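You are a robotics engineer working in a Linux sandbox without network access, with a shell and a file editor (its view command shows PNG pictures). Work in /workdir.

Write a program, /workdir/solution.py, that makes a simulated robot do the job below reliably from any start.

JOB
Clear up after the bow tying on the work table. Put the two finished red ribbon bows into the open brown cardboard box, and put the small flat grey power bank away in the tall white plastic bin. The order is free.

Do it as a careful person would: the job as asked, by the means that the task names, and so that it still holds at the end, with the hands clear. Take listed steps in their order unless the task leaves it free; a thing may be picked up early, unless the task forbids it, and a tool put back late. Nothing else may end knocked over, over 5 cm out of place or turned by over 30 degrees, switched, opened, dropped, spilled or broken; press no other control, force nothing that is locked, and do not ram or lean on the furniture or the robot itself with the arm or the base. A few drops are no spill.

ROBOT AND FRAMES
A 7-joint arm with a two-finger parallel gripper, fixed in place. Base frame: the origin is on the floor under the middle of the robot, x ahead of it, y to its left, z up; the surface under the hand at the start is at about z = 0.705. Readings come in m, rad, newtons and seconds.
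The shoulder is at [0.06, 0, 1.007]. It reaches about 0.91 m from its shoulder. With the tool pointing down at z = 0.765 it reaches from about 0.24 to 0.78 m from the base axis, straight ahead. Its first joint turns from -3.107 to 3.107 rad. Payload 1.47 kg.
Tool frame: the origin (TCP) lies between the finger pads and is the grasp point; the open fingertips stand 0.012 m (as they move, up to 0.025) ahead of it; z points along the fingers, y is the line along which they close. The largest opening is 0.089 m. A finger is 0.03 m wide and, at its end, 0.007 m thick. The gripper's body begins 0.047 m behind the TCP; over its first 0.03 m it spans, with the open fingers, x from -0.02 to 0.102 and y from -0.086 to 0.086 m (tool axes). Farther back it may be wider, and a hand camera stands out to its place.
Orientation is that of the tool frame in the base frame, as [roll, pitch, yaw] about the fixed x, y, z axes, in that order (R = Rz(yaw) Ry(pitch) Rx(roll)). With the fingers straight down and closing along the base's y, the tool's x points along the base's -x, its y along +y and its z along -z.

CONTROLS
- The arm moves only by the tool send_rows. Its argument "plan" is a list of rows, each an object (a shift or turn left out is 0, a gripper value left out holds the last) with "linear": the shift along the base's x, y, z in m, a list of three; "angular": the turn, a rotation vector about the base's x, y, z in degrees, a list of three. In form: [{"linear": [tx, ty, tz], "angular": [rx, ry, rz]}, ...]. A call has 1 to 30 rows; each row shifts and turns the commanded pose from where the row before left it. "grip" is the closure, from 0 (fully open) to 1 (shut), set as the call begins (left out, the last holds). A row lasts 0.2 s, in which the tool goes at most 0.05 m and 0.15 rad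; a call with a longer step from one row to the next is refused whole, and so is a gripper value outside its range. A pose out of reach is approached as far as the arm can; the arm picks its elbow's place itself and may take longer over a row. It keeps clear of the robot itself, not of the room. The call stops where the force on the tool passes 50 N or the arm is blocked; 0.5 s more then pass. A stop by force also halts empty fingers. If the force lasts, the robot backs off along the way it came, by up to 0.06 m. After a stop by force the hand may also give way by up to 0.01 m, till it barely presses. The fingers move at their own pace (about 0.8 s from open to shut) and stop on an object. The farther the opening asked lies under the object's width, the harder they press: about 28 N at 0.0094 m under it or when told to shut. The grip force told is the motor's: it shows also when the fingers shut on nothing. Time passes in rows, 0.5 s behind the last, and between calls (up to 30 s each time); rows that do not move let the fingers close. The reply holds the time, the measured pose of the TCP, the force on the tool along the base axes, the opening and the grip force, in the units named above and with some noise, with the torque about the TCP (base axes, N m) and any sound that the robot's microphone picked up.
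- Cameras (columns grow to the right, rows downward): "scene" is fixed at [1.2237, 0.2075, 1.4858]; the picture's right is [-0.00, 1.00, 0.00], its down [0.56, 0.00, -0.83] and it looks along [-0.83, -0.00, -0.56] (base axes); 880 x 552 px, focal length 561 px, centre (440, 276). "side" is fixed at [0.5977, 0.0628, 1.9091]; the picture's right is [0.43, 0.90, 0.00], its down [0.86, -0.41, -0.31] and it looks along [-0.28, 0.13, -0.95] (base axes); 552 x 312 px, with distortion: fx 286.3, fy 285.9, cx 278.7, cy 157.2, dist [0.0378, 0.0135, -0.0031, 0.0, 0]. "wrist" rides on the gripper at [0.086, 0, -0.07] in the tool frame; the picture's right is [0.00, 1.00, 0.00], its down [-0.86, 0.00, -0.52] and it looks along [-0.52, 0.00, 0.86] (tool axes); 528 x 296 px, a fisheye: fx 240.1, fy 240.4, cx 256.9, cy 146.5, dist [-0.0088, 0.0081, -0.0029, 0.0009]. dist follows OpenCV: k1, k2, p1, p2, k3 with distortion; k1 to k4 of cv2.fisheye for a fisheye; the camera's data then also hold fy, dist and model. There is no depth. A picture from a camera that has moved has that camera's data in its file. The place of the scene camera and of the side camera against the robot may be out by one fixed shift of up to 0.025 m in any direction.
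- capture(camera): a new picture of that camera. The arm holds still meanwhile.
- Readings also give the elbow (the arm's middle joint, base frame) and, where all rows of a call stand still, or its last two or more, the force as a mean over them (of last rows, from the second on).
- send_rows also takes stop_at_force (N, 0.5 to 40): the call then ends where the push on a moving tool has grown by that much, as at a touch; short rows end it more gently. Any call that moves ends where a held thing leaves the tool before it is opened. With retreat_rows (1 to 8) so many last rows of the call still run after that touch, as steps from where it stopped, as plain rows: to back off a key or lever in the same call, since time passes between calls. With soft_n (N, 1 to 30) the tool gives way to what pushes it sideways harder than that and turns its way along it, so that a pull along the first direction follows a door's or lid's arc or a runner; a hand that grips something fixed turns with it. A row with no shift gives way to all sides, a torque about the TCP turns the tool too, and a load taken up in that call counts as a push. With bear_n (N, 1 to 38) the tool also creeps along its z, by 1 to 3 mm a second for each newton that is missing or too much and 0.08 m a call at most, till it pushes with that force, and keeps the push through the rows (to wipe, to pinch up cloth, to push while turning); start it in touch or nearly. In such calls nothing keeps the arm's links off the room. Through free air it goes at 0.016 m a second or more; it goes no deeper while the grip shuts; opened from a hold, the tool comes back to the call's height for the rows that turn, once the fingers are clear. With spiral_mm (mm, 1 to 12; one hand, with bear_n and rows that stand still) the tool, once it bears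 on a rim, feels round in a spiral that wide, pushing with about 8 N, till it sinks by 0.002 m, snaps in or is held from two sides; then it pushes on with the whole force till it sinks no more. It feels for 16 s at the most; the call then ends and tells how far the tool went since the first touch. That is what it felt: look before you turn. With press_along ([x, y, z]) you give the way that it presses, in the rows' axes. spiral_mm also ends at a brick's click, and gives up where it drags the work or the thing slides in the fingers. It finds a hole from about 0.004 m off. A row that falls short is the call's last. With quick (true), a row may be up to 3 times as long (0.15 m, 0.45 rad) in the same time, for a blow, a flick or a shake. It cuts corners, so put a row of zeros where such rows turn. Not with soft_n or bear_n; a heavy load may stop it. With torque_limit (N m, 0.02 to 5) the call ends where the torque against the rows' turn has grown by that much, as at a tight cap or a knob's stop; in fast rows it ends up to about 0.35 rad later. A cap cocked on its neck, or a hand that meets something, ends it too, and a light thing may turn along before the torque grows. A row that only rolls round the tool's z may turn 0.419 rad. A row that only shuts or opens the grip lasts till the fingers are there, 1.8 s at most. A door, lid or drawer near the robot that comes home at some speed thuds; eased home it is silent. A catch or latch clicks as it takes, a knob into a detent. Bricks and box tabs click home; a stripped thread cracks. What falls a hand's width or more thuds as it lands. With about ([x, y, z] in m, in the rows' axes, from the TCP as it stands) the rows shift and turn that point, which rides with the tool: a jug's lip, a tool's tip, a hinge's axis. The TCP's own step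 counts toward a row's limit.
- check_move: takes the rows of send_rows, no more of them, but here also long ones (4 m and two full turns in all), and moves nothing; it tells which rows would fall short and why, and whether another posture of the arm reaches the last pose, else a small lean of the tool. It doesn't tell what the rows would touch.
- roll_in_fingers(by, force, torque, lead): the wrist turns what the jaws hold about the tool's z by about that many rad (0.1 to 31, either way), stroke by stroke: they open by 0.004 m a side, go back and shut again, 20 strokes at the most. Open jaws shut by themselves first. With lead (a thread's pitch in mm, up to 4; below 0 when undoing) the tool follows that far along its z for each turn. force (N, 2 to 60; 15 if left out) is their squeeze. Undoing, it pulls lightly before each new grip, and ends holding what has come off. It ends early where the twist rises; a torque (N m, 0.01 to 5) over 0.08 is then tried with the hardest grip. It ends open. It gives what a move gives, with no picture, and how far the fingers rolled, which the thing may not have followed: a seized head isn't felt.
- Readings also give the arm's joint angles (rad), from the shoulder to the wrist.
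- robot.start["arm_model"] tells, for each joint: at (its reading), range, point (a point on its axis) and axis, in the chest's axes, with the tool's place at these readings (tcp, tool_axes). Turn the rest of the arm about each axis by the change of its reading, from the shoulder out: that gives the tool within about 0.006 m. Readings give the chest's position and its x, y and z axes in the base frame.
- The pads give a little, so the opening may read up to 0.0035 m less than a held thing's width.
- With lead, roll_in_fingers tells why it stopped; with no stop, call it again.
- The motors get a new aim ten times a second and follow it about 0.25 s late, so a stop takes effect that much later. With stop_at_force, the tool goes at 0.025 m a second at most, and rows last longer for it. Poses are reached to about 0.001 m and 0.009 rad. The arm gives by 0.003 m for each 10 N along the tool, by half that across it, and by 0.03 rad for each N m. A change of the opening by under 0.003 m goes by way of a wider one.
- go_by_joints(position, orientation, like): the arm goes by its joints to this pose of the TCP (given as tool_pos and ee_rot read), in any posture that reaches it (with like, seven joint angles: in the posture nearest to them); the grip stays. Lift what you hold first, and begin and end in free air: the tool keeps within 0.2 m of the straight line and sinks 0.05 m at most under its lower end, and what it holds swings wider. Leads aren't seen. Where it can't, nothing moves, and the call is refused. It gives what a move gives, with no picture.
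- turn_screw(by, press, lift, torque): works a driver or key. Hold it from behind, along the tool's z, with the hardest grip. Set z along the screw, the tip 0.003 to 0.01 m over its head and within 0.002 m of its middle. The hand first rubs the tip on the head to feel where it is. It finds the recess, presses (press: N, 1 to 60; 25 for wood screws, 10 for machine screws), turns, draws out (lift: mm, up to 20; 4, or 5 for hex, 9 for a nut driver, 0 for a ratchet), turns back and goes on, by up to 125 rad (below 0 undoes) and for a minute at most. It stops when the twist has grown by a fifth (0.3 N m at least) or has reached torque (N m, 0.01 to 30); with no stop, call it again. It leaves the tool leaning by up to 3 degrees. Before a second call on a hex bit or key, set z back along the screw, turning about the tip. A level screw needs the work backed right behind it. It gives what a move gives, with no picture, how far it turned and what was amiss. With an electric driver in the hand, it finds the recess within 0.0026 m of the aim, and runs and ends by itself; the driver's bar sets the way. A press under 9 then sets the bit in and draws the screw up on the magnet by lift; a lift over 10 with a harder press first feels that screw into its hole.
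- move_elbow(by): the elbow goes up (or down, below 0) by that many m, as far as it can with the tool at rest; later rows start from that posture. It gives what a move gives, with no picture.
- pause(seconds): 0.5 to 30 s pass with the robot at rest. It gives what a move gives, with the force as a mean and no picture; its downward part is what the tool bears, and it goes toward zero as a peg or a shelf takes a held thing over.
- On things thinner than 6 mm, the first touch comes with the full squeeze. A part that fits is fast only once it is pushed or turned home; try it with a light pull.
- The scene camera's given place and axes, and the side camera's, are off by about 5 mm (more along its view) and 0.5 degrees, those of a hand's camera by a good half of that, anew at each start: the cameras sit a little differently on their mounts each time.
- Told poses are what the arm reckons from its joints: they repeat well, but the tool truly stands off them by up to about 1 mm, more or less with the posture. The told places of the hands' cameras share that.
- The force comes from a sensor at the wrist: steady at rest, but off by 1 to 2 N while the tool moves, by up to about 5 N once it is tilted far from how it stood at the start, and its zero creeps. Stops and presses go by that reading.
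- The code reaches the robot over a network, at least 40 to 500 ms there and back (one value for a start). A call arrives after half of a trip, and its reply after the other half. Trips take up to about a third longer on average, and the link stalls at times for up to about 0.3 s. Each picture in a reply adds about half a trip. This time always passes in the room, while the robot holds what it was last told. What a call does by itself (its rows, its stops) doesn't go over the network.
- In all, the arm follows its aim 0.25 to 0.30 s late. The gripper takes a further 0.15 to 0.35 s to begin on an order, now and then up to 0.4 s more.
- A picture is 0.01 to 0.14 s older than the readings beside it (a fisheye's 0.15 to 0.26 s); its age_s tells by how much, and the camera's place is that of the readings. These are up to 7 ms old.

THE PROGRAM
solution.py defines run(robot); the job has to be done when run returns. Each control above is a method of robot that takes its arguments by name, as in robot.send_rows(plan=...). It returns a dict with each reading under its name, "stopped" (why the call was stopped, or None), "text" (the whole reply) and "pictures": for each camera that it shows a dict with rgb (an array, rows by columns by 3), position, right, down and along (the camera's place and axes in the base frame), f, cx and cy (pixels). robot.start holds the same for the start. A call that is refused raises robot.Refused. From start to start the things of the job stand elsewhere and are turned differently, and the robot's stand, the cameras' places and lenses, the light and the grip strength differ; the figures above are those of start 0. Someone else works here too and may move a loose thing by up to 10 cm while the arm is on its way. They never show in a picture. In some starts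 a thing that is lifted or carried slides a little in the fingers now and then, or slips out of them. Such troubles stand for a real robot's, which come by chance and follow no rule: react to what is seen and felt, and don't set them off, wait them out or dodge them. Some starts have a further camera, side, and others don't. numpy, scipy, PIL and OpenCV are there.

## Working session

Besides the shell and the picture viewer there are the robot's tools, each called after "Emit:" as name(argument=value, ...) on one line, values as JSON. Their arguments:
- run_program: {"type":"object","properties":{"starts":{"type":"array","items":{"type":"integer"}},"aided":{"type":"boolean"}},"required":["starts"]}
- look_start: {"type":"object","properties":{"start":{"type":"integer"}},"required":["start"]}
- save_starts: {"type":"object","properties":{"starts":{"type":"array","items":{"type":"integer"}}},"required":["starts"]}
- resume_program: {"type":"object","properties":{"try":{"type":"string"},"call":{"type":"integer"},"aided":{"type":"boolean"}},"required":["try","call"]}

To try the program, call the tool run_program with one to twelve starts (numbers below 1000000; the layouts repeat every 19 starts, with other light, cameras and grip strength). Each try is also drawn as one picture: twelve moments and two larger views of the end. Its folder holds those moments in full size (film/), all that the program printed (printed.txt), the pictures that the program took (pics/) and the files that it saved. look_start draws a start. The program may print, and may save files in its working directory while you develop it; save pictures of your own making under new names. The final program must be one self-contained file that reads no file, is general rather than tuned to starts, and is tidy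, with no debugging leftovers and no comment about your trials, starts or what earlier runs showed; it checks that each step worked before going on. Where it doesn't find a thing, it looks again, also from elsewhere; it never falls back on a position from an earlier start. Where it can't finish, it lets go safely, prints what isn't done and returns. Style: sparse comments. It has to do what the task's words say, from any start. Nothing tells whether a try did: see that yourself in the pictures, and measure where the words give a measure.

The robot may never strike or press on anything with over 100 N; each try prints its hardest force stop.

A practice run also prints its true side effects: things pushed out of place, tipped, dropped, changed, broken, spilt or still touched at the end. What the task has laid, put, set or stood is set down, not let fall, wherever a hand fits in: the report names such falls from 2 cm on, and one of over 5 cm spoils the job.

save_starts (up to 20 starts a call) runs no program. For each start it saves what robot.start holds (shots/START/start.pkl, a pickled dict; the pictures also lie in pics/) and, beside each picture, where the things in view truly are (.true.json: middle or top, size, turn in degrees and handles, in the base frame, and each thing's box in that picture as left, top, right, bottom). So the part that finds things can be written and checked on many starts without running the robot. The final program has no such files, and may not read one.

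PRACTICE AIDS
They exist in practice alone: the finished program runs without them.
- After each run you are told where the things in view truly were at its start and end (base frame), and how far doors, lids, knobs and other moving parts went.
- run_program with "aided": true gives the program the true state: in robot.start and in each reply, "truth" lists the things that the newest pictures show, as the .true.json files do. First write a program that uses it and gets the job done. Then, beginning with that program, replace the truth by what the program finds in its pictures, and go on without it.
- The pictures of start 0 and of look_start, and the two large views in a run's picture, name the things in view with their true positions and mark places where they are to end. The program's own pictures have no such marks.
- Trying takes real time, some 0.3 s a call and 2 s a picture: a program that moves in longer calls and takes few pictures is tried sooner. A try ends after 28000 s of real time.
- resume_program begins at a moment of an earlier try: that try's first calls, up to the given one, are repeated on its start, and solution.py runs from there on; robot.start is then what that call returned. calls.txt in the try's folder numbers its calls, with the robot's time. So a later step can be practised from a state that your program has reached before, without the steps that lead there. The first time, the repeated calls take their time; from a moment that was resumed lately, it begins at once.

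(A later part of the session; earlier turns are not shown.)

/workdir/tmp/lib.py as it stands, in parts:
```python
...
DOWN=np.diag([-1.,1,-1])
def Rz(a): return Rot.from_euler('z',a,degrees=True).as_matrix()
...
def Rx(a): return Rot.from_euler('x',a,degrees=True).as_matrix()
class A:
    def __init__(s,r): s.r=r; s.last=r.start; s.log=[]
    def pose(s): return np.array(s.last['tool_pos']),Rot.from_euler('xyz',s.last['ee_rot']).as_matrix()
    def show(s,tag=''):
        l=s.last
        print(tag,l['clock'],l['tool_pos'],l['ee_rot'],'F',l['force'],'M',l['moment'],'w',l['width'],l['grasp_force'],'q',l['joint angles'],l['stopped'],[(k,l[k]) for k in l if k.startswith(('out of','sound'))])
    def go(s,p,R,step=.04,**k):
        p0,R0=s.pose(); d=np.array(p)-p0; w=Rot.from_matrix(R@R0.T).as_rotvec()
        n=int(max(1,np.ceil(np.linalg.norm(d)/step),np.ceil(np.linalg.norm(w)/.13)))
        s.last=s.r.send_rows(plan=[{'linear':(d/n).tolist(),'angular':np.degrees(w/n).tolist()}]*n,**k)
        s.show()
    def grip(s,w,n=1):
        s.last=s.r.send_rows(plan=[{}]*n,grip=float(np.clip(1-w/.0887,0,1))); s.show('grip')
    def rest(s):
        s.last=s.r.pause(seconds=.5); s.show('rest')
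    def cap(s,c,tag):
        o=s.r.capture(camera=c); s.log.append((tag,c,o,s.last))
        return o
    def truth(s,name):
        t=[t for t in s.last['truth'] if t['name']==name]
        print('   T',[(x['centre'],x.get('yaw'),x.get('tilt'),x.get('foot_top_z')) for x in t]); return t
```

```bash
cd /workdir; for d in $(ls -d runs/* | tail -3); do echo $d; cat $d/printed.txt | sed 's/M \[[^]]*\]//; s/q \[[^]]*\]//' | cut -c1-200; done
```

```text
runs/004_start0
   T [([0.686, 0.137, 0.713], 96.0, 0, [0.709, 0.718]), ([0.699, 0.23, 0.713], -94.0, 0, [0.709, 0.718])]
   T [([0.464, -0.073, 0.745], -163.0, 0, [0.705, 0.785])]
grip 1.5 [0.4045, 0.225, 1.2356] [-3.142, 0.0, -3.142] F [-0.1, 0.2, -0.1]  w 0.0405 0.0  None []
 5.3 [0.6986, 0.2294, 0.7995] [3.14, -0.002, 1.503] F [0.2, -0.3, -0.4]  w 0.0405 0.0  None []
 6.6 [0.6981, 0.2313, 0.7504] [-3.138, 0.0, 1.503] F [0.2, 0.1, 0.0]  w 0.0405 0.0  None []
 7.9 [0.6992, 0.2295, 0.7383] [-3.138, 0.0, 1.503] F [-0.1, 0.1, -0.1]  w 0.0405 0.0  None []
grip 9.6 [0.6996, 0.2301, 0.7376] [-3.138, 0.0, 1.494] F [-0.1, 0.0, -0.2]  w 0.0225 0.2  None []
grip 11.5 [0.6997, 0.2301, 0.7377] [-3.138, 0.0, 1.494] F [0.1, -0.1, 0.1]  w 0.0185 0.0  None []
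grip 13.5 [0.6997, 0.2301, 0.7377] [-3.138, 0.0, 1.494] F [-0.2, 0.0, -0.1]  w 0.0147 0.5  None []
 15.3 [0.6987, 0.2299, 0.7602] [3.136, 0.0, 1.503] F [-0.1, -0.1, -0.2]  w 0.0147 1.0  None []
 17.5 [0.6993, 0.23, 0.88] [-3.141, 0.0, 1.503] F [0.1, -0.1, 0.0]  w 0.0147 0.4  None []
   T [([0.686, 0.137, 0.713], 96.0, 0, [0.709, 0.718]), ([0.699, 0.23, 0.856], -94.0, 0, [0.851, 0.86])]
 22.1 [0.4648, -0.0726, 0.8798] [-3.14, 0.0, 1.868] F [0.1, -0.1, 0.1]  w 0.0147 1.5  None []
   T [([0.686, 0.137, 0.713], 96.0, 0, [0.709, 0.718]), ([0.465, -0.073, 0.855], -73.0, 0, [0.851, 0.86])]
 24.0 [0.4634, -0.0733, 0.7806] [-3.14, 0.0, 1.868] F [0.1, -0.1, -0.1]  w 0.0147 1.4  None []
 26.4 [0.4643, -0.0726, 0.7411] [3.137, 0.002, 1.868] F [0.0, -0.3, 0.3]  w 0.0147 0.9  None []
   T [([0.686, 0.137, 0.713], 96.0, 0, [0.709, 0.718]), ([0.465, -0.073, 0.716], -73.0, 0, [0.712, 0.721])]
grip 28.3 [0.4643, -0.0726, 0.7414] [3.137, 0.002, 1.868] F [-0.1, -0.2, 0.2]  w 0.0295 0.0  None []
 29.9 [0.4633, -0.0726, 0.9003] [3.138, 0.002, 1.869] F [-0.2, -0.3, -0.2]  w 0.0295 0.1  None []
   T [([0.686, 0.137, 0.713], 96.0, 0, [0.709, 0.718]), ([0.465, -0.072, 0.714], -76.0, 3, [0.709, 0.719])]
runs/004_start1
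   T [([0.636, 0.137, 0.713], 96.0, 0, [0.709, 0.718]), ([0.649, 0.23, 0.713], -94.0, 0, [0.709, 0.718])]
   T [([0.386, 0.009, 0.745], -13.0, 0, [0.705, 0.785])]
grip 1.6 [0.2569, 0.2532, 1.245] [-3.14, 0.0, 3.14] F [0.0, 0.0, 0.1]  w 0.0403 0.2  None []
 6.0 [0.6483, 0.2324, 0.8005] [3.14, -0.004, 1.506] F [0.2, -0.3, -0.1]  w 0.0403 0.1  None []
 7.0 [0.6491, 0.2293, 0.7509] [-3.138, 0.003, 1.497] F [0.2, -0.2, 0.5]  w 0.0403 0.0  None []
 8.9 [0.6489, 0.2301, 0.7346] [-3.138, 0.003, 1.497] F [0.1, -0.1, 1.1]  w 0.0403 0.5  None []
grip 10.3 [0.649, 0.2297, 0.7353] [3.136, -0.005, 1.497] F [1.1, 0.7, 2.6]  w 0.0228 0.9  None []
grip 11.9 [0.6492, 0.2296, 0.7354] [3.14, 0.002, 1.497] F [0.3, -0.1, 2.6]  w 0.0187 1.2  None []
grip 13.1 [0.6495, 0.2296, 0.7356] [3.138, 0.002, 1.497] F [0.6, -0.2, 2.6]  w 0.0149 4.4  None []
 14.3 [0.6484, 0.2294, 0.7585] [-3.142, 0.004, 1.508] F [0.2, 0.1, -0.1]  w 0.0149 4.0  None []
 15.9 [0.6493, 0.2301, 0.8802] [-3.136, -0.003, 1.498] F [0.3, 0.0, 0.1]  w 0.0149 3.7  None []
   T [([0.636, 0.137, 0.713], 96.0, 0, [0.709, 0.718]), ([0.649, 0.23, 0.859], -94.0, 5, [0.854, 0.864])]
 18.5 [0.3852, 0.0095, 0.8798] [3.14, -0.004, 1.347] F [0.1, -0.2, 0.0]  w 0.0149 4.6  None []
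   T [([0.636, 0.137, 0.713], 96.0, 0, [0.709, 0.718]), ([0.385, 0.009, 0.858], -103.0, 6, [0.853, 0.864])]
 19.8 [0.3862, 0.0081, 0.7803] [-3.14, 0.005, 1.34] F [-0.2, 0.2, 0.1]  w 0.0149 4.6  None []
 21.9 [0.3865, 0.0099, 0.7423] [3.138, -0.003, 1.342] F [-0.1, 0.2, 0.0]  w 0.0149 3.8  None []
   T [([0.636, 0.137, 0.713], 96.0, 0, [0.709, 0.718]), ([0.386, 0.01, 0.721], -103.0, 6, [0.716, 0.726])]
grip 23.4 [0.3862, 0.01, 0.7421] [3.138, -0.003, 1.342] F [0.2, 0.0, 0.1]  w 0.0295 0.0  None []
 24.8 [0.3857, 0.0079, 0.8996] [3.138, -0.001, 1.349] F [0.2, 0.2, -0.5]  w 0.0295 0.1  None []
   T [([0.636, 0.137, 0.713], 96.0, 0, [0.709, 0.718]), ([0.385, 0.01, 0.717], -99.0, 17, [0.711, 0.724])]
runs/004_start3
   T [([0.586, 0.137, 0.713], 96.0, 0, [0.709, 0.718]), ([0.599, 0.23, 0.713], -94.0, 0, [0.709, 0.718])]
   T [([0.381, -0.11, 0.745], 39.0, 0, [0.705, 0.785])]
grip 1.4 [0.2612, 0.2919, 1.2548] [-3.142, 0.0, 3.142] F [0.0, -0.1, 0.2]  w 0.04 0.1  None []
 5.8 [0.5977, 0.2312, 0.7999] [-3.141, -0.003, 1.499] F [0.0, -0.3, 0.2]  w 0.04 0.0  None []
 7.5 [0.5995, 0.2295, 0.7506] [3.14, 0.005, 1.499] F [-0.1, -0.1, 0.4]  w 0.04 0.0  None []
 8.6 [0.5988, 0.2302, 0.7379] [-3.138, -0.002, 1.499] F [0.0, -0.1, 0.3]  w 0.04 0.1  None []
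grip 10.0 [0.5988, 0.2301, 0.7379] [-3.138, -0.002, 1.499] F [0.2, -0.1, 0.3]  w 0.022 0.1  None []
grip 11.2 [0.5988, 0.2301, 0.7379] [-3.138, -0.002, 1.499] F [-0.1, -0.2, 0.3]  w 0.0181 0.1  None []
grip 12.2 [0.5989, 0.2301, 0.7382] [-3.138, -0.002, 1.499] F [-0.1, -0.2, 1.0]  w 0.0144 1.2  None []
grip 13.9 [0.5989, 0.2301, 0.738] [-3.138, -0.002, 1.499] F [-0.2, 0.0, 0.5]  w 0.0125 6.8  None []
grip 14.9 [0.5989, 0.23, 0.738] [-3.138, -0.002, 1.499] F [-0.2, -0.1, 0.1]  w 0.0112 15.7  None []
 16.2 [0.5986, 0.2297, 0.7595] [-3.14, -0.002, 1.508] F [-0.2, 0.0, 0.1]  w 0.0112 15.8  None []
 17.7 [0.5996, 0.2304, 0.8801] [3.138, 0.007, 1.5] F [-0.3, 0.0, 0.2]  w 0.0112 14.8  None []
   T [([0.586, 0.137, 0.713], 96.0, 0, [0.709, 0.718]), ([0.6, 0.231, 0.856], -94.0, 0, [0.851, 0.86])]
 20.9 [0.3792, -0.11, 0.8795] [-3.14, -0.004, 2.246] F [-0.5, -0.1, 0.3]  w 0.0112 15.2  None []
   T [([0.586, 0.137, 0.713], 96.0, 0, [0.709, 0.718]), ([0.379, -0.11, 0.855], -51.0, 0, [0.85, 0.86])]
 22.2 [0.3819, -0.1095, 0.78] [3.138, -0.007, 2.255] F [-0.1, 0.3, -0.2]  w 0.0112 15.6  None []
 24.3 [0.3814, -0.1107, 0.7423] [-3.138, 0.011, 2.248] F [-0.1, 0.0, 0.3]  w 0.0112 15.7  None []
   T [([0.586, 0.137, 0.713], 96.0, 0, [0.709, 0.718]), ([0.381, -0.111, 0.718], -51.0, 1, [0.713, 0.722])]
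grip 25.8 [0.3813, -0.1104, 0.7424] [-3.138, 0.009, 2.248] F [-0.1, -0.1, 0.2]  w 0.0295 0.0  None []
 27.2 [0.3805, -0.1096, 0.9001] [3.138, 0.003, 2.257] F [0.3, -0.3, 0.4]  w 0.0295 0.1  None []
   T [([0.586, 0.137, 0.713], 96.0, 0, [0.709, 0.718]), ([0.381, -0.109, 0.714], -58.0, 3, [0.709, 0.719])]
```

```bash
cd /workdir; sed -i "s/^class A:/LOG=open('log.txt','w')\ndef log(*a): print(*a,file=LOG,flush=True)\nclass A:/; s/        print(tag/        log(tag/; s/        print('   T'/        log('   T'/" tmp/lib.py; cat tmp/lib.py > solution.py; cat >> solution.py <<'E'
def run(robot):
    a=A(robot)
    a.grip(.075)
    R=Rz(-90)@DOWN
    a.go([.4,.22,1.0],R); a.go([.4,.22,.8],R); a.cap('wrist','p0'); a.go([.4,.27,.8],R);a.cap('wrist','p1')
    a.go([.4,.27,.729],R); a.rest(); a.grip(.047); a.go([.4,.24,.85],R); a.rest(); a.cap('wrist','p2'); a.truth('grey power bank')
    a.go([.4,.24,1.06],R)
    R=Rz(-93)@DOWN
    a.go([.369,.523,1.06],R); a.cap('wrist','p3')
    a.go([.369,.523,1.03],R,stop_at_force=3); a.cap('scene','p4')
    a.grip(.064); a.rest(); a.go([.369,.523,1.06],R); a.cap('wrist','p5'); a.truth('grey power bank')
    pickle.dump(a.log,open('log.pkl','wb'))
E
```

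```text
(no output)
```

Emit:
run_program(starts=[0], aided=true)

```text
start 0: the program ran to its end; ended at 33 s after 21 calls; force stops 0; side effects: none; picture: runs/005_start0/film.png
truly, at the start (base frame, m): ribbon bow middle [0.686, 0.137, 0.713], turned 96.0 degrees; small packing box middle [0.464, -0.073, 0.745], turned -163.0 degrees; ribbon bow middle [0.699, 0.23, 0.713], turned -94.0 degrees; grey power bank middle [0.4, 0.27, 0.715], turned 90.0 degrees; white plastic bin middle [0.369, 0.523, 0.84], turned 87.0 degrees
truly, at the end (base frame, m): ribbon bow middle [0.686, 0.137, 0.713], turned 96.0 degrees; small packing box middle [0.464, -0.073, 0.745], turned -163.0 degrees; ribbon bow middle [0.699, 0.23, 0.713], turned -94.0 degrees; grey power bank middle [0.406, 0.265, 0.715], turned 90.0 degrees; white plastic bin middle [0.369, 0.523, 0.84], turned 87.0 degrees; black charger middle [0.378, 0.477, 0.732], turned 91.0 degrees; charger lead middle [0.346, 0.517, 0.712]; charger lead's plug middle [0.402, 0.594, 0.715], turned 88.0 degrees; kitchen scale tare button middle [0.594, 0.46, 0.724], slid to -0.0 (shut 0.0, open 0.002); tally counter count key middle [0.642, 0.706, 0.755], slid to -0.0 (shut 0.0, open 0.005)
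truly, parts that move: kitchen scale tare button slides from 0 (shut) to 2 (open) mm: -0 at the start, -0 to -0 on the way, -0 at the end; tally counter count key slides from 0 (shut) to 5 (open) mm: -0 at the start, -0 to -0 on the way, -0 at the end; tally counter clear key slides from 0 (shut) to 5 (open) mm: -0 at the start, -0 to -0 on the way, -0 at the end
```

```bash
cd /workdir; for d in $(ls -d runs/* | tail -1); do echo $d; cat $d/log.txt | sed 's/q \[[^]]*\]//' | cut -c1-200; done; python3 -c "
import cv2,numpy as np,glob
f=sorted(glob.glob('runs/005_start0/pics/*wrist.png'))[1:]+sorted(glob.glob('runs/004_start3/pics/*wrist.png'))[2:]
a=[cv2.imread(x) for x in f]
cv2.imwrite('tmp/b.png',np.vstack([np.hstack(a[k:k+3]) for k in (0,3,6)]))
"
```

```text
runs/005_start0
grip 1.3 [0.4044, 0.225, 1.2356] [-3.142, 0.0, -3.142] F [-0.2, 0.0, 0.1] M [-0.01, -0.02, 0.0] w 0.0747 0.0  None []
 4.7 [0.4006, 0.2198, 1.0] [-3.142, 0.0, 1.569] F [0.0, 0.2, 0.5] M [-0.02, -0.01, 0.0] w 0.0747 0.0  None []
 6.8 [0.4001, 0.2201, 0.801] [-3.14, 0.0, 1.571] F [-0.1, 0.1, 0.1] M [-0.01, -0.01, -0.01] w 0.0747 0.0  None []
 8.5 [0.4002, 0.27, 0.7991] [-3.142, 0.0, 1.571] F [0.1, -0.4, 0.1] M [0.07, 0.01, 0.0] w 0.0747 0.2  None []
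 10.2 [0.4068, 0.2723, 0.7378] [3.117, -0.005, 1.569] F [5.7, 0.3, 12.7] M [-0.19, -0.49, 0.03] w 0.078 7.1  None []
rest 11.5 [0.4021, 0.2703, 0.7323] [3.131, -0.002, 1.571] F [2.3, 0.1, 5.0] M [-0.06, -0.1, 0.02] w 0.0772 2.4  None []
grip 17.3 [0.3993, 0.2704, 0.7323] [3.14, -0.002, 1.573] F [-1.7, -0.3, 7.2] M [-0.09, 0.07, 0.03] w 0.0508 4.5  None []
 18.5 [0.402, 0.2636, 0.7541] [3.133, -0.007, 1.569] F [1.1, -0.2, 3.4] M [0.04, 0.1, 0.0] w 0.0475 0.1  stopped in row 3: the held thing left the tool; the commanded pose is now the measured one []
rest 19.8 [0.3996, 0.2632, 0.7502] [3.14, -0.002, 1.571] F [0.3, -0.2, 0.1] M [0.03, 0.04, -0.01] w 0.0473 0.0  None []
   T [([0.406, 0.265, 0.715], 90.0, 0, [0.705, 0.725])]
 22.7 [0.4, 0.2395, 1.0591] [3.14, -0.003, 1.571] F [0.1, -0.4, -0.5] M [0.06, 0.02, 0.01] w 0.0473 0.0  None []
 25.1 [0.3696, 0.5233, 1.0609] [3.134, 0.005, 1.518] F [0.0, -0.2, 0.3] M [0.05, -0.01, 0.0] w 0.0473 0.0  None []
 27.7 [0.3691, 0.5229, 1.0296] [-3.133, 0.0, 1.515] F [0.0, -0.3, 0.1] M [0.03, 0.01, 0.0] w 0.0473 0.0  None []
grip 29.6 [0.3688, 0.5231, 1.0291] [-3.133, 0.0, 1.515] F [-0.2, 0.1, 0.0] M [-0.03, -0.03, 0.0] w 0.064 0.2  None []
rest 30.9 [0.3688, 0.5231, 1.0291] [-3.133, 0.0, 1.515] F [0.0, -0.2, 0.0] M [0.03, 0.0, 0.0] w 0.064 0.0  None []
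 32.1 [0.3688, 0.5225, 1.0603] [-3.142, -0.002, 1.515] F [-0.2, -0.3, 0.5] M [0.06, -0.02, 0.0] w 0.064 0.0  None []
   T [([0.406, 0.265, 0.715], 90.0, 0, [0.705, 0.725])]
```

View /workdir/tmp/b.png

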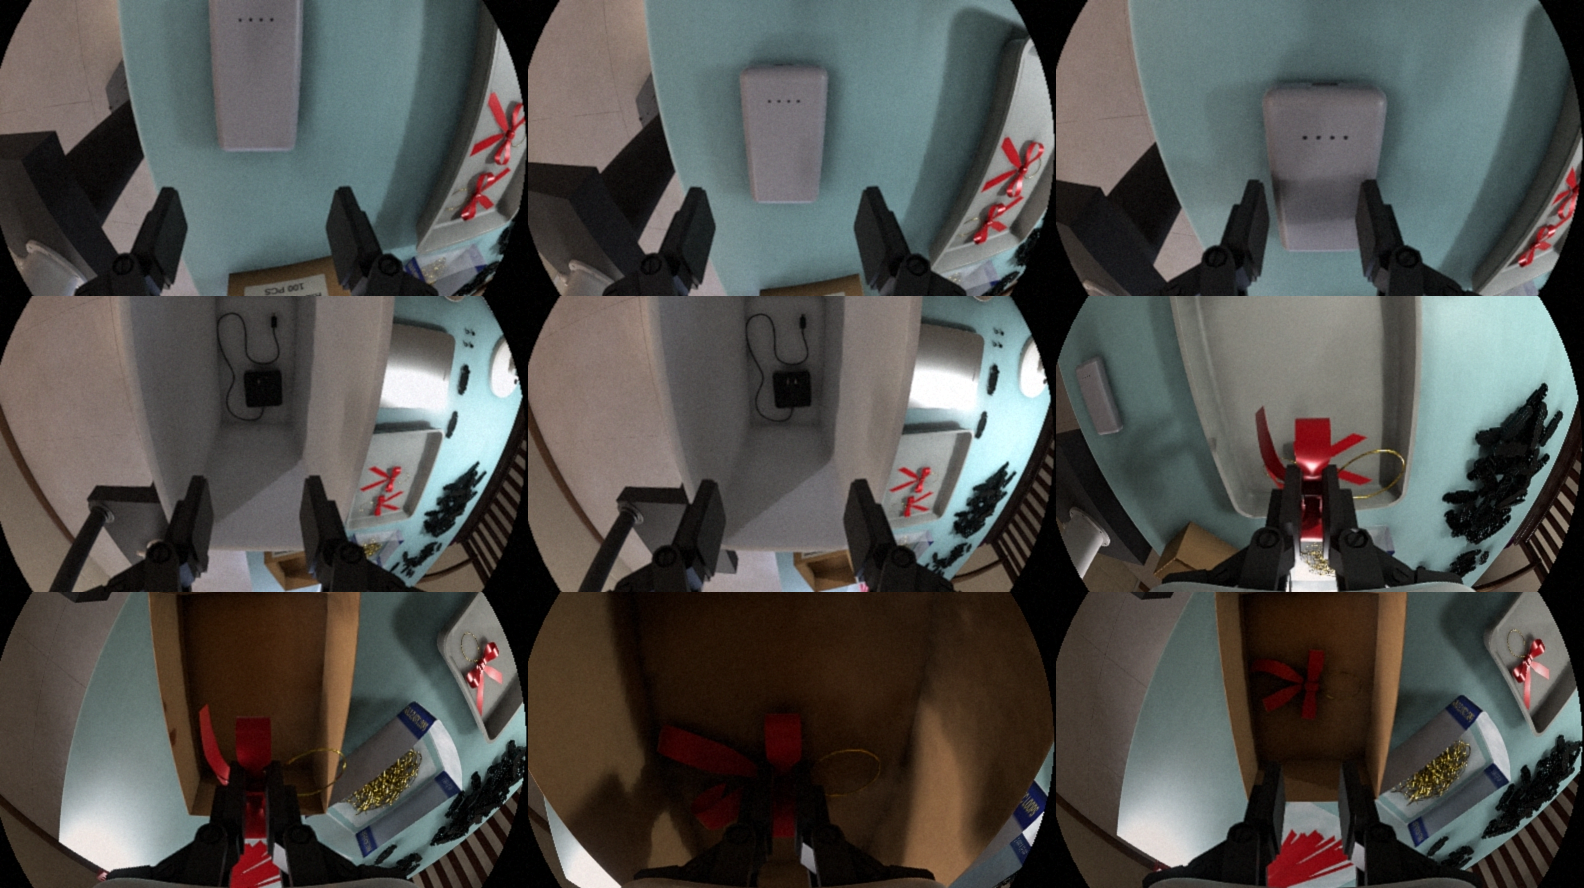

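```bash
cd /workdir; head -8 runs/005_start0/calls.txt; cat tmp/lib.py > solution.py; cat >> solution.py <<'E'
def run(robot):
    a=A(robot)
    R=Rz(-90)@DOWN
    for z in (.77,.75,.74,.729):
        a.go([.4,.27,z],R); a.cap('wrist','p'); a.rest(); a.truth('grey power bank')
    a.grip(.047); a.go([.4,.24,.85],R); a.rest(); a.cap('wrist','p2'); a.truth('grey power bank')
    a.go([.4,.24,1.06],R)
    R=Rz(-93)@DOWN
    a.go([.369,.523,1.06],R); a.cap('wrist','p3')
    a.go([.369,.523,1.03],R,stop_at_force=3); a.cap('scene','p4')
    a.grip(.064); a.rest(); a.go([.369,.523,1.06],R); a.cap('wrist','p5'); a.truth('grey power bank')
    pickle.dump(a.log,open('log.pkl','wb'))
E
```

```text
1 1.3 s send_rows
2 4.7 s send_rows
3 6.8 s send_rows
4 7.1 s capture
5 8.5 s send_rows
6 8.8 s capture
7 10.2 s send_rows
8 11.5 s pause
```

Emit:
resume_program(try="005_start0", call=6, aided=true)

```text
start 0: the program ran to its end; ended at 37 s after 25 calls; force stops 0; side effects: none; picture: runs/006_start0/film.png
truly, at the start (base frame, m): ribbon bow middle [0.686, 0.137, 0.713], turned 96.0 degrees; small packing box middle [0.464, -0.073, 0.745], turned -163.0 degrees; ribbon bow middle [0.699, 0.23, 0.713], turned -94.0 degrees; grey power bank middle [0.4, 0.27, 0.715], turned 90.0 degrees; white plastic bin middle [0.369, 0.523, 0.84], turned 87.0 degrees
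truly, at the end (base frame, m): ribbon bow middle [0.686, 0.137, 0.713], turned 96.0 degrees; small packing box middle [0.464, -0.073, 0.745], turned -163.0 degrees; ribbon bow middle [0.699, 0.23, 0.713], turned -94.0 degrees; grey power bank middle [0.416, 0.254, 0.715], turned 94.0 degrees; white plastic bin middle [0.369, 0.523, 0.84], turned 87.0 degrees; black charger middle [0.378, 0.477, 0.732], turned 91.0 degrees; charger lead middle [0.346, 0.517, 0.712]; charger lead's plug middle [0.402, 0.594, 0.715], turned 88.0 degrees; kitchen scale tare button middle [0.594, 0.46, 0.724], slid to -0.0 (shut 0.0, open 0.002); tally counter count key middle [0.642, 0.706, 0.755], slid to -0.0 (shut 0.0, open 0.005)
truly, parts that move: kitchen scale tare button slides from 0 (shut) to 2 (open) mm: -0 at the start, -0 to -0 on the way, -0 at the end; tally counter count key slides from 0 (shut) to 5 (open) mm: -0 at the start, -0 to -0 on the way, -0 at the end; tally counter clear key slides from 0 (shut) to 5 (open) mm: -0 at the start, -0 to -0 on the way, -0 at the end
```

```bash
cd /workdir; for d in $(ls -d runs/* | tail -1); do echo $d; cat $d/log.txt | sed 's/q \[[^]]*\]//' | cut -c1-200; done
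```

```text
runs/006_start0
 10.0 [0.3995, 0.2698, 0.7705] [-3.14, 0.0, 1.571] F [-0.1, -0.2, 0.0] M [0.03, -0.02, 0.0] w 0.0747 0.1  None []
rest 11.7 [0.3993, 0.2697, 0.7704] [3.142, -0.002, 1.571] F [0.2, 0.0, 0.1] M [0.0, 0.03, 0.0] w 0.0747 0.0  None []
   T [([0.454, 0.255, 0.715], 93.0, 0, [0.705, 0.725])]
 12.8 [0.4004, 0.2707, 0.7502] [3.139, 0.007, 1.573] F [0.3, -0.4, 0.0] M [0.04, 0.04, -0.01] w 0.0747 0.1  None []
rest 14.6 [0.4002, 0.2704, 0.7503] [3.14, 0.005, 1.573] F [0.0, 0.1, -0.1] M [-0.02, 0.0, 0.0] w 0.0747 0.1  None []
   T [([0.454, 0.255, 0.715], 93.0, 0, [0.705, 0.725])]
 15.6 [0.4013, 0.2704, 0.7413] [3.135, -0.003, 1.571] F [-0.1, 0.0, 3.5] M [-0.09, -0.14, -0.01] w 0.0752 1.4  None []
rest 17.4 [0.4012, 0.2704, 0.7413] [3.133, -0.002, 1.572] F [-0.4, 0.2, 3.6] M [-0.06, -0.16, -0.01] w 0.0752 1.1  None []
   T [([0.454, 0.255, 0.715], 93.0, 0, [0.705, 0.725])]
 18.4 [0.4016, 0.2704, 0.7314] [3.136, -0.002, 1.573] F [2.4, 0.4, 5.6] M [-0.04, -0.09, 0.05] w 0.0772 2.6  None []
rest 20.2 [0.4014, 0.2702, 0.7304] [3.141, -0.003, 1.572] F [2.1, -0.2, 4.3] M [-0.03, -0.09, 0.02] w 0.0772 2.6  None []
   T [([0.437, 0.255, 0.715], 93.0, 0, [0.705, 0.725])]
grip 21.8 [0.4006, 0.2701, 0.7297] [-3.138, -0.005, 1.573] F [1.7, 0.1, 4.1] M [-0.06, -0.01, 0.03] w 0.05 1.6  None []
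 23.6 [0.3979, 0.2392, 0.8476] [-3.137, 0.004, 1.571] F [-0.1, -0.6, 0.3] M [0.08, -0.01, 0.0] w 0.0473 0.0  None []
rest 24.9 [0.398, 0.2395, 0.8475] [-3.137, 0.004, 1.571] F [-0.1, -0.2, 0.0] M [0.03, -0.01, 0.0] w 0.0473 0.1  None []
   T [([0.416, 0.254, 0.715], 94.0, 0, [0.705, 0.725])]
 27.4 [0.4003, 0.2401, 1.0596] [-3.138, 0.004, 1.571] F [-0.2, 0.0, 0.0] M [0.0, -0.06, -0.01] w 0.0473 0.1  None []
 29.9 [0.3698, 0.5233, 1.0609] [3.138, 0.0, 1.512] F [0.2, -0.3, 0.3] M [0.06, 0.01, -0.01] w 0.0473 0.0  None []
 32.4 [0.3685, 0.5225, 1.0294] [3.14, 0.002, 1.522] F [0.1, 0.0, 0.2] M [0.0, 0.01, -0.01] w 0.0473 0.0  None []
grip 34.3 [0.3682, 0.5229, 1.0287] [3.14, -0.003, 1.522] F [-0.1, 0.0, 0.1] M [0.01, -0.02, 0.0] w 0.0645 0.1  None []
rest 35.6 [0.3682, 0.5229, 1.0287] [3.14, -0.003, 1.522] F [0.0, 0.0, 0.0] M [0.01, 0.0, 0.0] w 0.0645 0.1  None []
 36.8 [0.369, 0.523, 1.0611] [-3.141, -0.002, 1.513] F [0.0, -0.2, 0.4] M [0.04, -0.01, 0.0] w 0.0645 0.0  None []
   T [([0.416, 0.254, 0.715], 94.0, 0, [0.705, 0.725])]
```

```bash
cd /workdir; cat tmp/lib.py > solution.py; cat >> solution.py <<'E'
def run(robot):
    a=A(robot)
    R=Rz(-90)@DOWN
    a.go([.4,.27,.77],R); a.cap('wrist','p'); a.rest(); t=a.truth('grey power bank')[0]; c=t['centre']
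    R=Rz(t['yaw']-180)@DOWN
    a.go([c[0],c[1],.77],R); a.go([c[0],c[1],.73],R,stop_at_force=3)
    a.rest();a.grip(.047); a.go([.4,.24,.85],R); a.rest(); a.cap('wrist','p2'); a.truth('grey power bank')
    a.go([.4,.24,1.06],R)
    R=Rz(-93)@DOWN
    a.go([.369,.523,1.06],R); a.cap('wrist','p3')
    a.go([.369,.523,1.03],R,stop_at_force=3); a.cap('scene','p4')
    a.grip(.064); a.rest(); a.go([.369,.523,1.06],R); a.cap('wrist','p5'); a.rest(); a.truth('grey power bank')
    pickle.dump(a.log,open('log.pkl','wb'))
E
```

```text
(no output)
```

Emit:
resume_program(try="005_start0", call=6, aided=true)

```text
start 0: the program ran to its end; ended at 35 s after 20 calls; force stops 0; side effects: power bank was dropped, not set down; grey power bank was let fall 29 cm into its place; picture: runs/007_start0/film.png
truly, at the start (base frame, m): ribbon bow middle [0.686, 0.137, 0.713], turned 96.0 degrees; small packing box middle [0.464, -0.073, 0.745], turned -163.0 degrees; ribbon bow middle [0.699, 0.23, 0.713], turned -94.0 degrees; grey power bank middle [0.4, 0.27, 0.715], turned 90.0 degrees; white plastic bin middle [0.369, 0.523, 0.84], turned 87.0 degrees
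truly, at the end (base frame, m): ribbon bow middle [0.686, 0.137, 0.713], turned 96.0 degrees; small packing box middle [0.464, -0.073, 0.745], turned -163.0 degrees; ribbon bow middle [0.699, 0.23, 0.713], turned -94.0 degrees; grey power bank middle [0.367, 0.58, 0.722], turned 17.0 degrees; white plastic bin middle [0.368, 0.523, 0.84], turned 87.0 degrees; black charger middle [0.378, 0.477, 0.732], turned 91.0 degrees; charger lead middle [0.354, 0.52, 0.712]; charger lead's plug middle [0.434, 0.602, 0.715], turned 79.0 degrees; kitchen scale tare button middle [0.594, 0.46, 0.724], slid to -0.0 (shut 0.0, open 0.002); tally counter count key middle [0.642, 0.706, 0.755], slid to -0.0 (shut 0.0, open 0.005)
truly, parts that move: kitchen scale tare button slides from 0 (shut) to 2 (open) mm: -0 at the start, -0 to -0 on the way, -0 at the end; tally counter count key slides from 0 (shut) to 5 (open) mm: -0 at the start, -0 to -0 on the way, -0 at the end; tally counter clear key slides from 0 (shut) to 5 (open) mm: -0 at the start, -0 to -0 on the way, -0 at the end
```

```bash
cd /workdir; for d in $(ls -d runs/* | tail -1); do echo $d; cat $d/log.txt | sed 's/q \[[^]]*\]//' | cut -c1-200; done
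```

```text
runs/007_start0
 10.0 [0.3998, 0.2698, 0.7701] [-3.142, 0.0, 1.571] F [-0.1, -0.1, 0.1] M [0.02, -0.03, -0.01] w 0.0747 0.1  None []
rest 11.8 [0.3995, 0.2698, 0.7703] [-3.142, -0.002, 1.571] F [0.1, -0.1, 0.0] M [0.02, 0.01, 0.0] w 0.0747 0.1  None []
   T [([0.454, 0.255, 0.715], 93.0, 0, [0.705, 0.725])]
 13.0 [0.454, 0.2562, 0.77] [-3.141, 0.004, 1.627] F [0.1, 0.3, -0.1] M [-0.03, 0.01, 0.0] w 0.0747 0.2  None []
 15.4 [0.4539, 0.2537, 0.7301] [-3.142, 0.003, 1.625] F [0.0, 0.1, 0.0] M [-0.01, 0.0, 0.0] w 0.0747 0.1  None []
rest 16.7 [0.454, 0.2538, 0.7304] [3.14, 0.003, 1.625] F [-0.1, -0.1, 0.1] M [0.01, -0.01, 0.0] w 0.0747 0.1  None []
grip 18.4 [0.454, 0.2537, 0.7304] [3.14, 0.003, 1.625] F [0.7, 0.3, 0.4] M [-0.05, 0.07, -0.01] w 0.056 23.4  None []
 20.0 [0.3989, 0.2402, 0.8485] [-3.138, 0.001, 1.616] F [0.2, -0.1, -1.8] M [0.02, 0.03, -0.01] w 0.056 24.0  None []
rest 21.3 [0.4, 0.2409, 0.8497] [-3.14, 0.0, 1.616] F [0.1, -0.1, -2.0] M [0.01, 0.01, 0.0] w 0.056 23.4  None []
   T [([0.4, 0.242, 0.834], 93.0, 0, [0.824, 0.845])]
 24.0 [0.3995, 0.2394, 1.0607] [3.138, -0.002, 1.625] F [0.1, -0.1, -1.9] M [0.01, 0.01, -0.01] w 0.056 23.9  None []
 26.4 [0.3701, 0.5229, 1.0596] [-3.137, -0.005, 1.522] F [0.2, -0.6, -1.1] M [0.09, 0.02, -0.01] w 0.056 23.8  None []
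 28.9 [0.3688, 0.5234, 1.0304] [3.138, 0.004, 1.515] F [-0.1, 0.0, -1.3] M [0.01, -0.02, 0.0] w 0.056 23.9  None []
grip 30.8 [0.3687, 0.5234, 1.0302] [3.138, 0.005, 1.515] F [0.0, -0.3, 0.2] M [0.05, 0.0, -0.01] w 0.0645 0.1  None []
rest 32.1 [0.3687, 0.5234, 1.03] [3.138, 0.005, 1.515] F [-0.1, -0.4, 0.0] M [0.06, -0.03, 0.0] w 0.0645 0.0  None []
 33.3 [0.3686, 0.5229, 1.0606] [-3.138, -0.004, 1.519] F [-0.1, 0.0, 0.3] M [0.0, -0.01, 0.0] w 0.0645 0.1  None []
rest 35.0 [0.3683, 0.5228, 1.0599] [-3.136, -0.002, 1.519] F [-0.1, -0.2, 0.2] M [0.03, -0.01, -0.01] w 0.0645 0.0  None []
   T [([0.367, 0.58, 0.722], 17.0, 3, [0.709, 0.735])]
```

```bash
cd /workdir; cat > tmp/cam.py <<'E'
import numpy as np, cv2, pickle, json
def project(c,P):
    d=np.asarray(P,float)-np.asarray(c['position'])
    x,y,z=d@np.asarray(c['right']),d@np.asarray(c['down']),d@np.asarray(c['along'])
    fy=c.get('fy',c['f'])
    if c.get('model')=='fisheye':
        r=np.hypot(x,y)+1e-12; t=np.arctan2(r,z); k=c['dist']; t2=t*t
        s=t*(1+t2*(k[0]+t2*(k[1]+t2*(k[2]+t2*k[3]))))/r; u,v=x*s,y*s
    else:
        u,v=x/z,y/z
        if 'dist' in c:
            k=c['dist']; r2=u*u+v*v; g=1+r2*(k[0]+r2*(k[1]+r2*k[4]))
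            u,v=u*g+2*k[2]*u*v+k[3]*(r2+2*u*u),v*g+k[2]*(r2+2*v*v)+2*k[3]*u*v
    return np.stack([c['cx']+c['f']*u,c['cy']+fy*v],-1)
def warp(c,o,ex,ey,a,b,res):
    A,B=np.meshgrid(np.arange(a[0],a[1],res),np.arange(b[0],b[1],res))
    uv=project(c,np.asarray(o)+A[...,None]*np.asarray(ex)+B[...,None]*np.asarray(ey)).astype(np.float32)
    return cv2.remap(np.ascontiguousarray(c['rgb']),uv[...,0]-.5,uv[...,1]-.5,cv2.INTER_CUBIC)
def grid(im,a,b,res,step=.02):
    im=im.copy(); o=im.copy()
    for v in np.arange(np.ceil(a[0]/step)*step,a[1],step):
        x=int(round((v-a[0])/res)); cv2.line(o,(x,0),(x,im.shape[0]),(0,255,0),1); cv2.putText(im,'%d'%round(v*1000),(x-12,12),0,.35,(255,255,0),1)
    for v in np.arange(np.ceil(b[0]/step)*step,b[1],step):
        y=int(round((v-b[0])/res)); cv2.line(o,(0,y),(im.shape[1],y),(0,255,0),1); cv2.putText(im,'%d'%round(v*1000),(0,y+4),0,.35,(255,255,0),1)
    return cv2.addWeighted(im,.8,o,.2,0)
def load(f):
    c=json.load(open(f[:-4]+'.json')); c['rgb']=cv2.imread(f)[:,:,::-1]; return c
E
python3 -c "
import sys; sys.path.insert(0,'tmp')
from cam import *
import glob
t=np.radians(87); ex=[np.cos(t),np.sin(t),0]; ey=[np.sin(t),-np.cos(t),0]
f=sorted(glob.glob('runs/005_start0/pics/*wrist.png'))
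cs=[load(f[-1]),load('runs/002_start0/pics/022_wrist.png'),load('shots/0/pics/000_wrist.png')]
rows=[]
a,b,res=(-.16,.16),(-.1,.1),.0004
for c in cs:
    r=[grid(np.clip(warp(c,[.369,.523,z],ex,ey,a,b,res)*g,0,255).astype(np.uint8),a,b,res) for z,g in ((.975,1.5),(.709,2.6))]
    rows.append(np.hstack(r))
cv2.imwrite('tmp/b.png',np.vstack(rows)[:,:,::-1])
c=load('runs/003_start0/pics/004_scene.png')
a,b,res=(-.13,.13),(-.33,.04),.0005
r=[grid(np.clip(warp(c,[.6011,.2002,1.0791],[0,1,0],[0,0,-1],a,b,res)*1.8,0,255).astype(np.uint8),a,b,res)]
for n,p in (('005',[0.6186, 0.2058, 1.1499]),('008',[0.6216, 0.2047, 1.1464])):
    c=load('runs/002_start0/pics/%s_scene.png'%n)
    r.append(grid(np.clip(warp(c,p,[0,1,0],[0,0,-1],a,b,res)*1.8,0,255).astype(np.uint8),a,b,res))
cv2.imwrite('tmp/a.png',np.hstack(r)[:,:,::-1])
"
```

```text
(no output)
```

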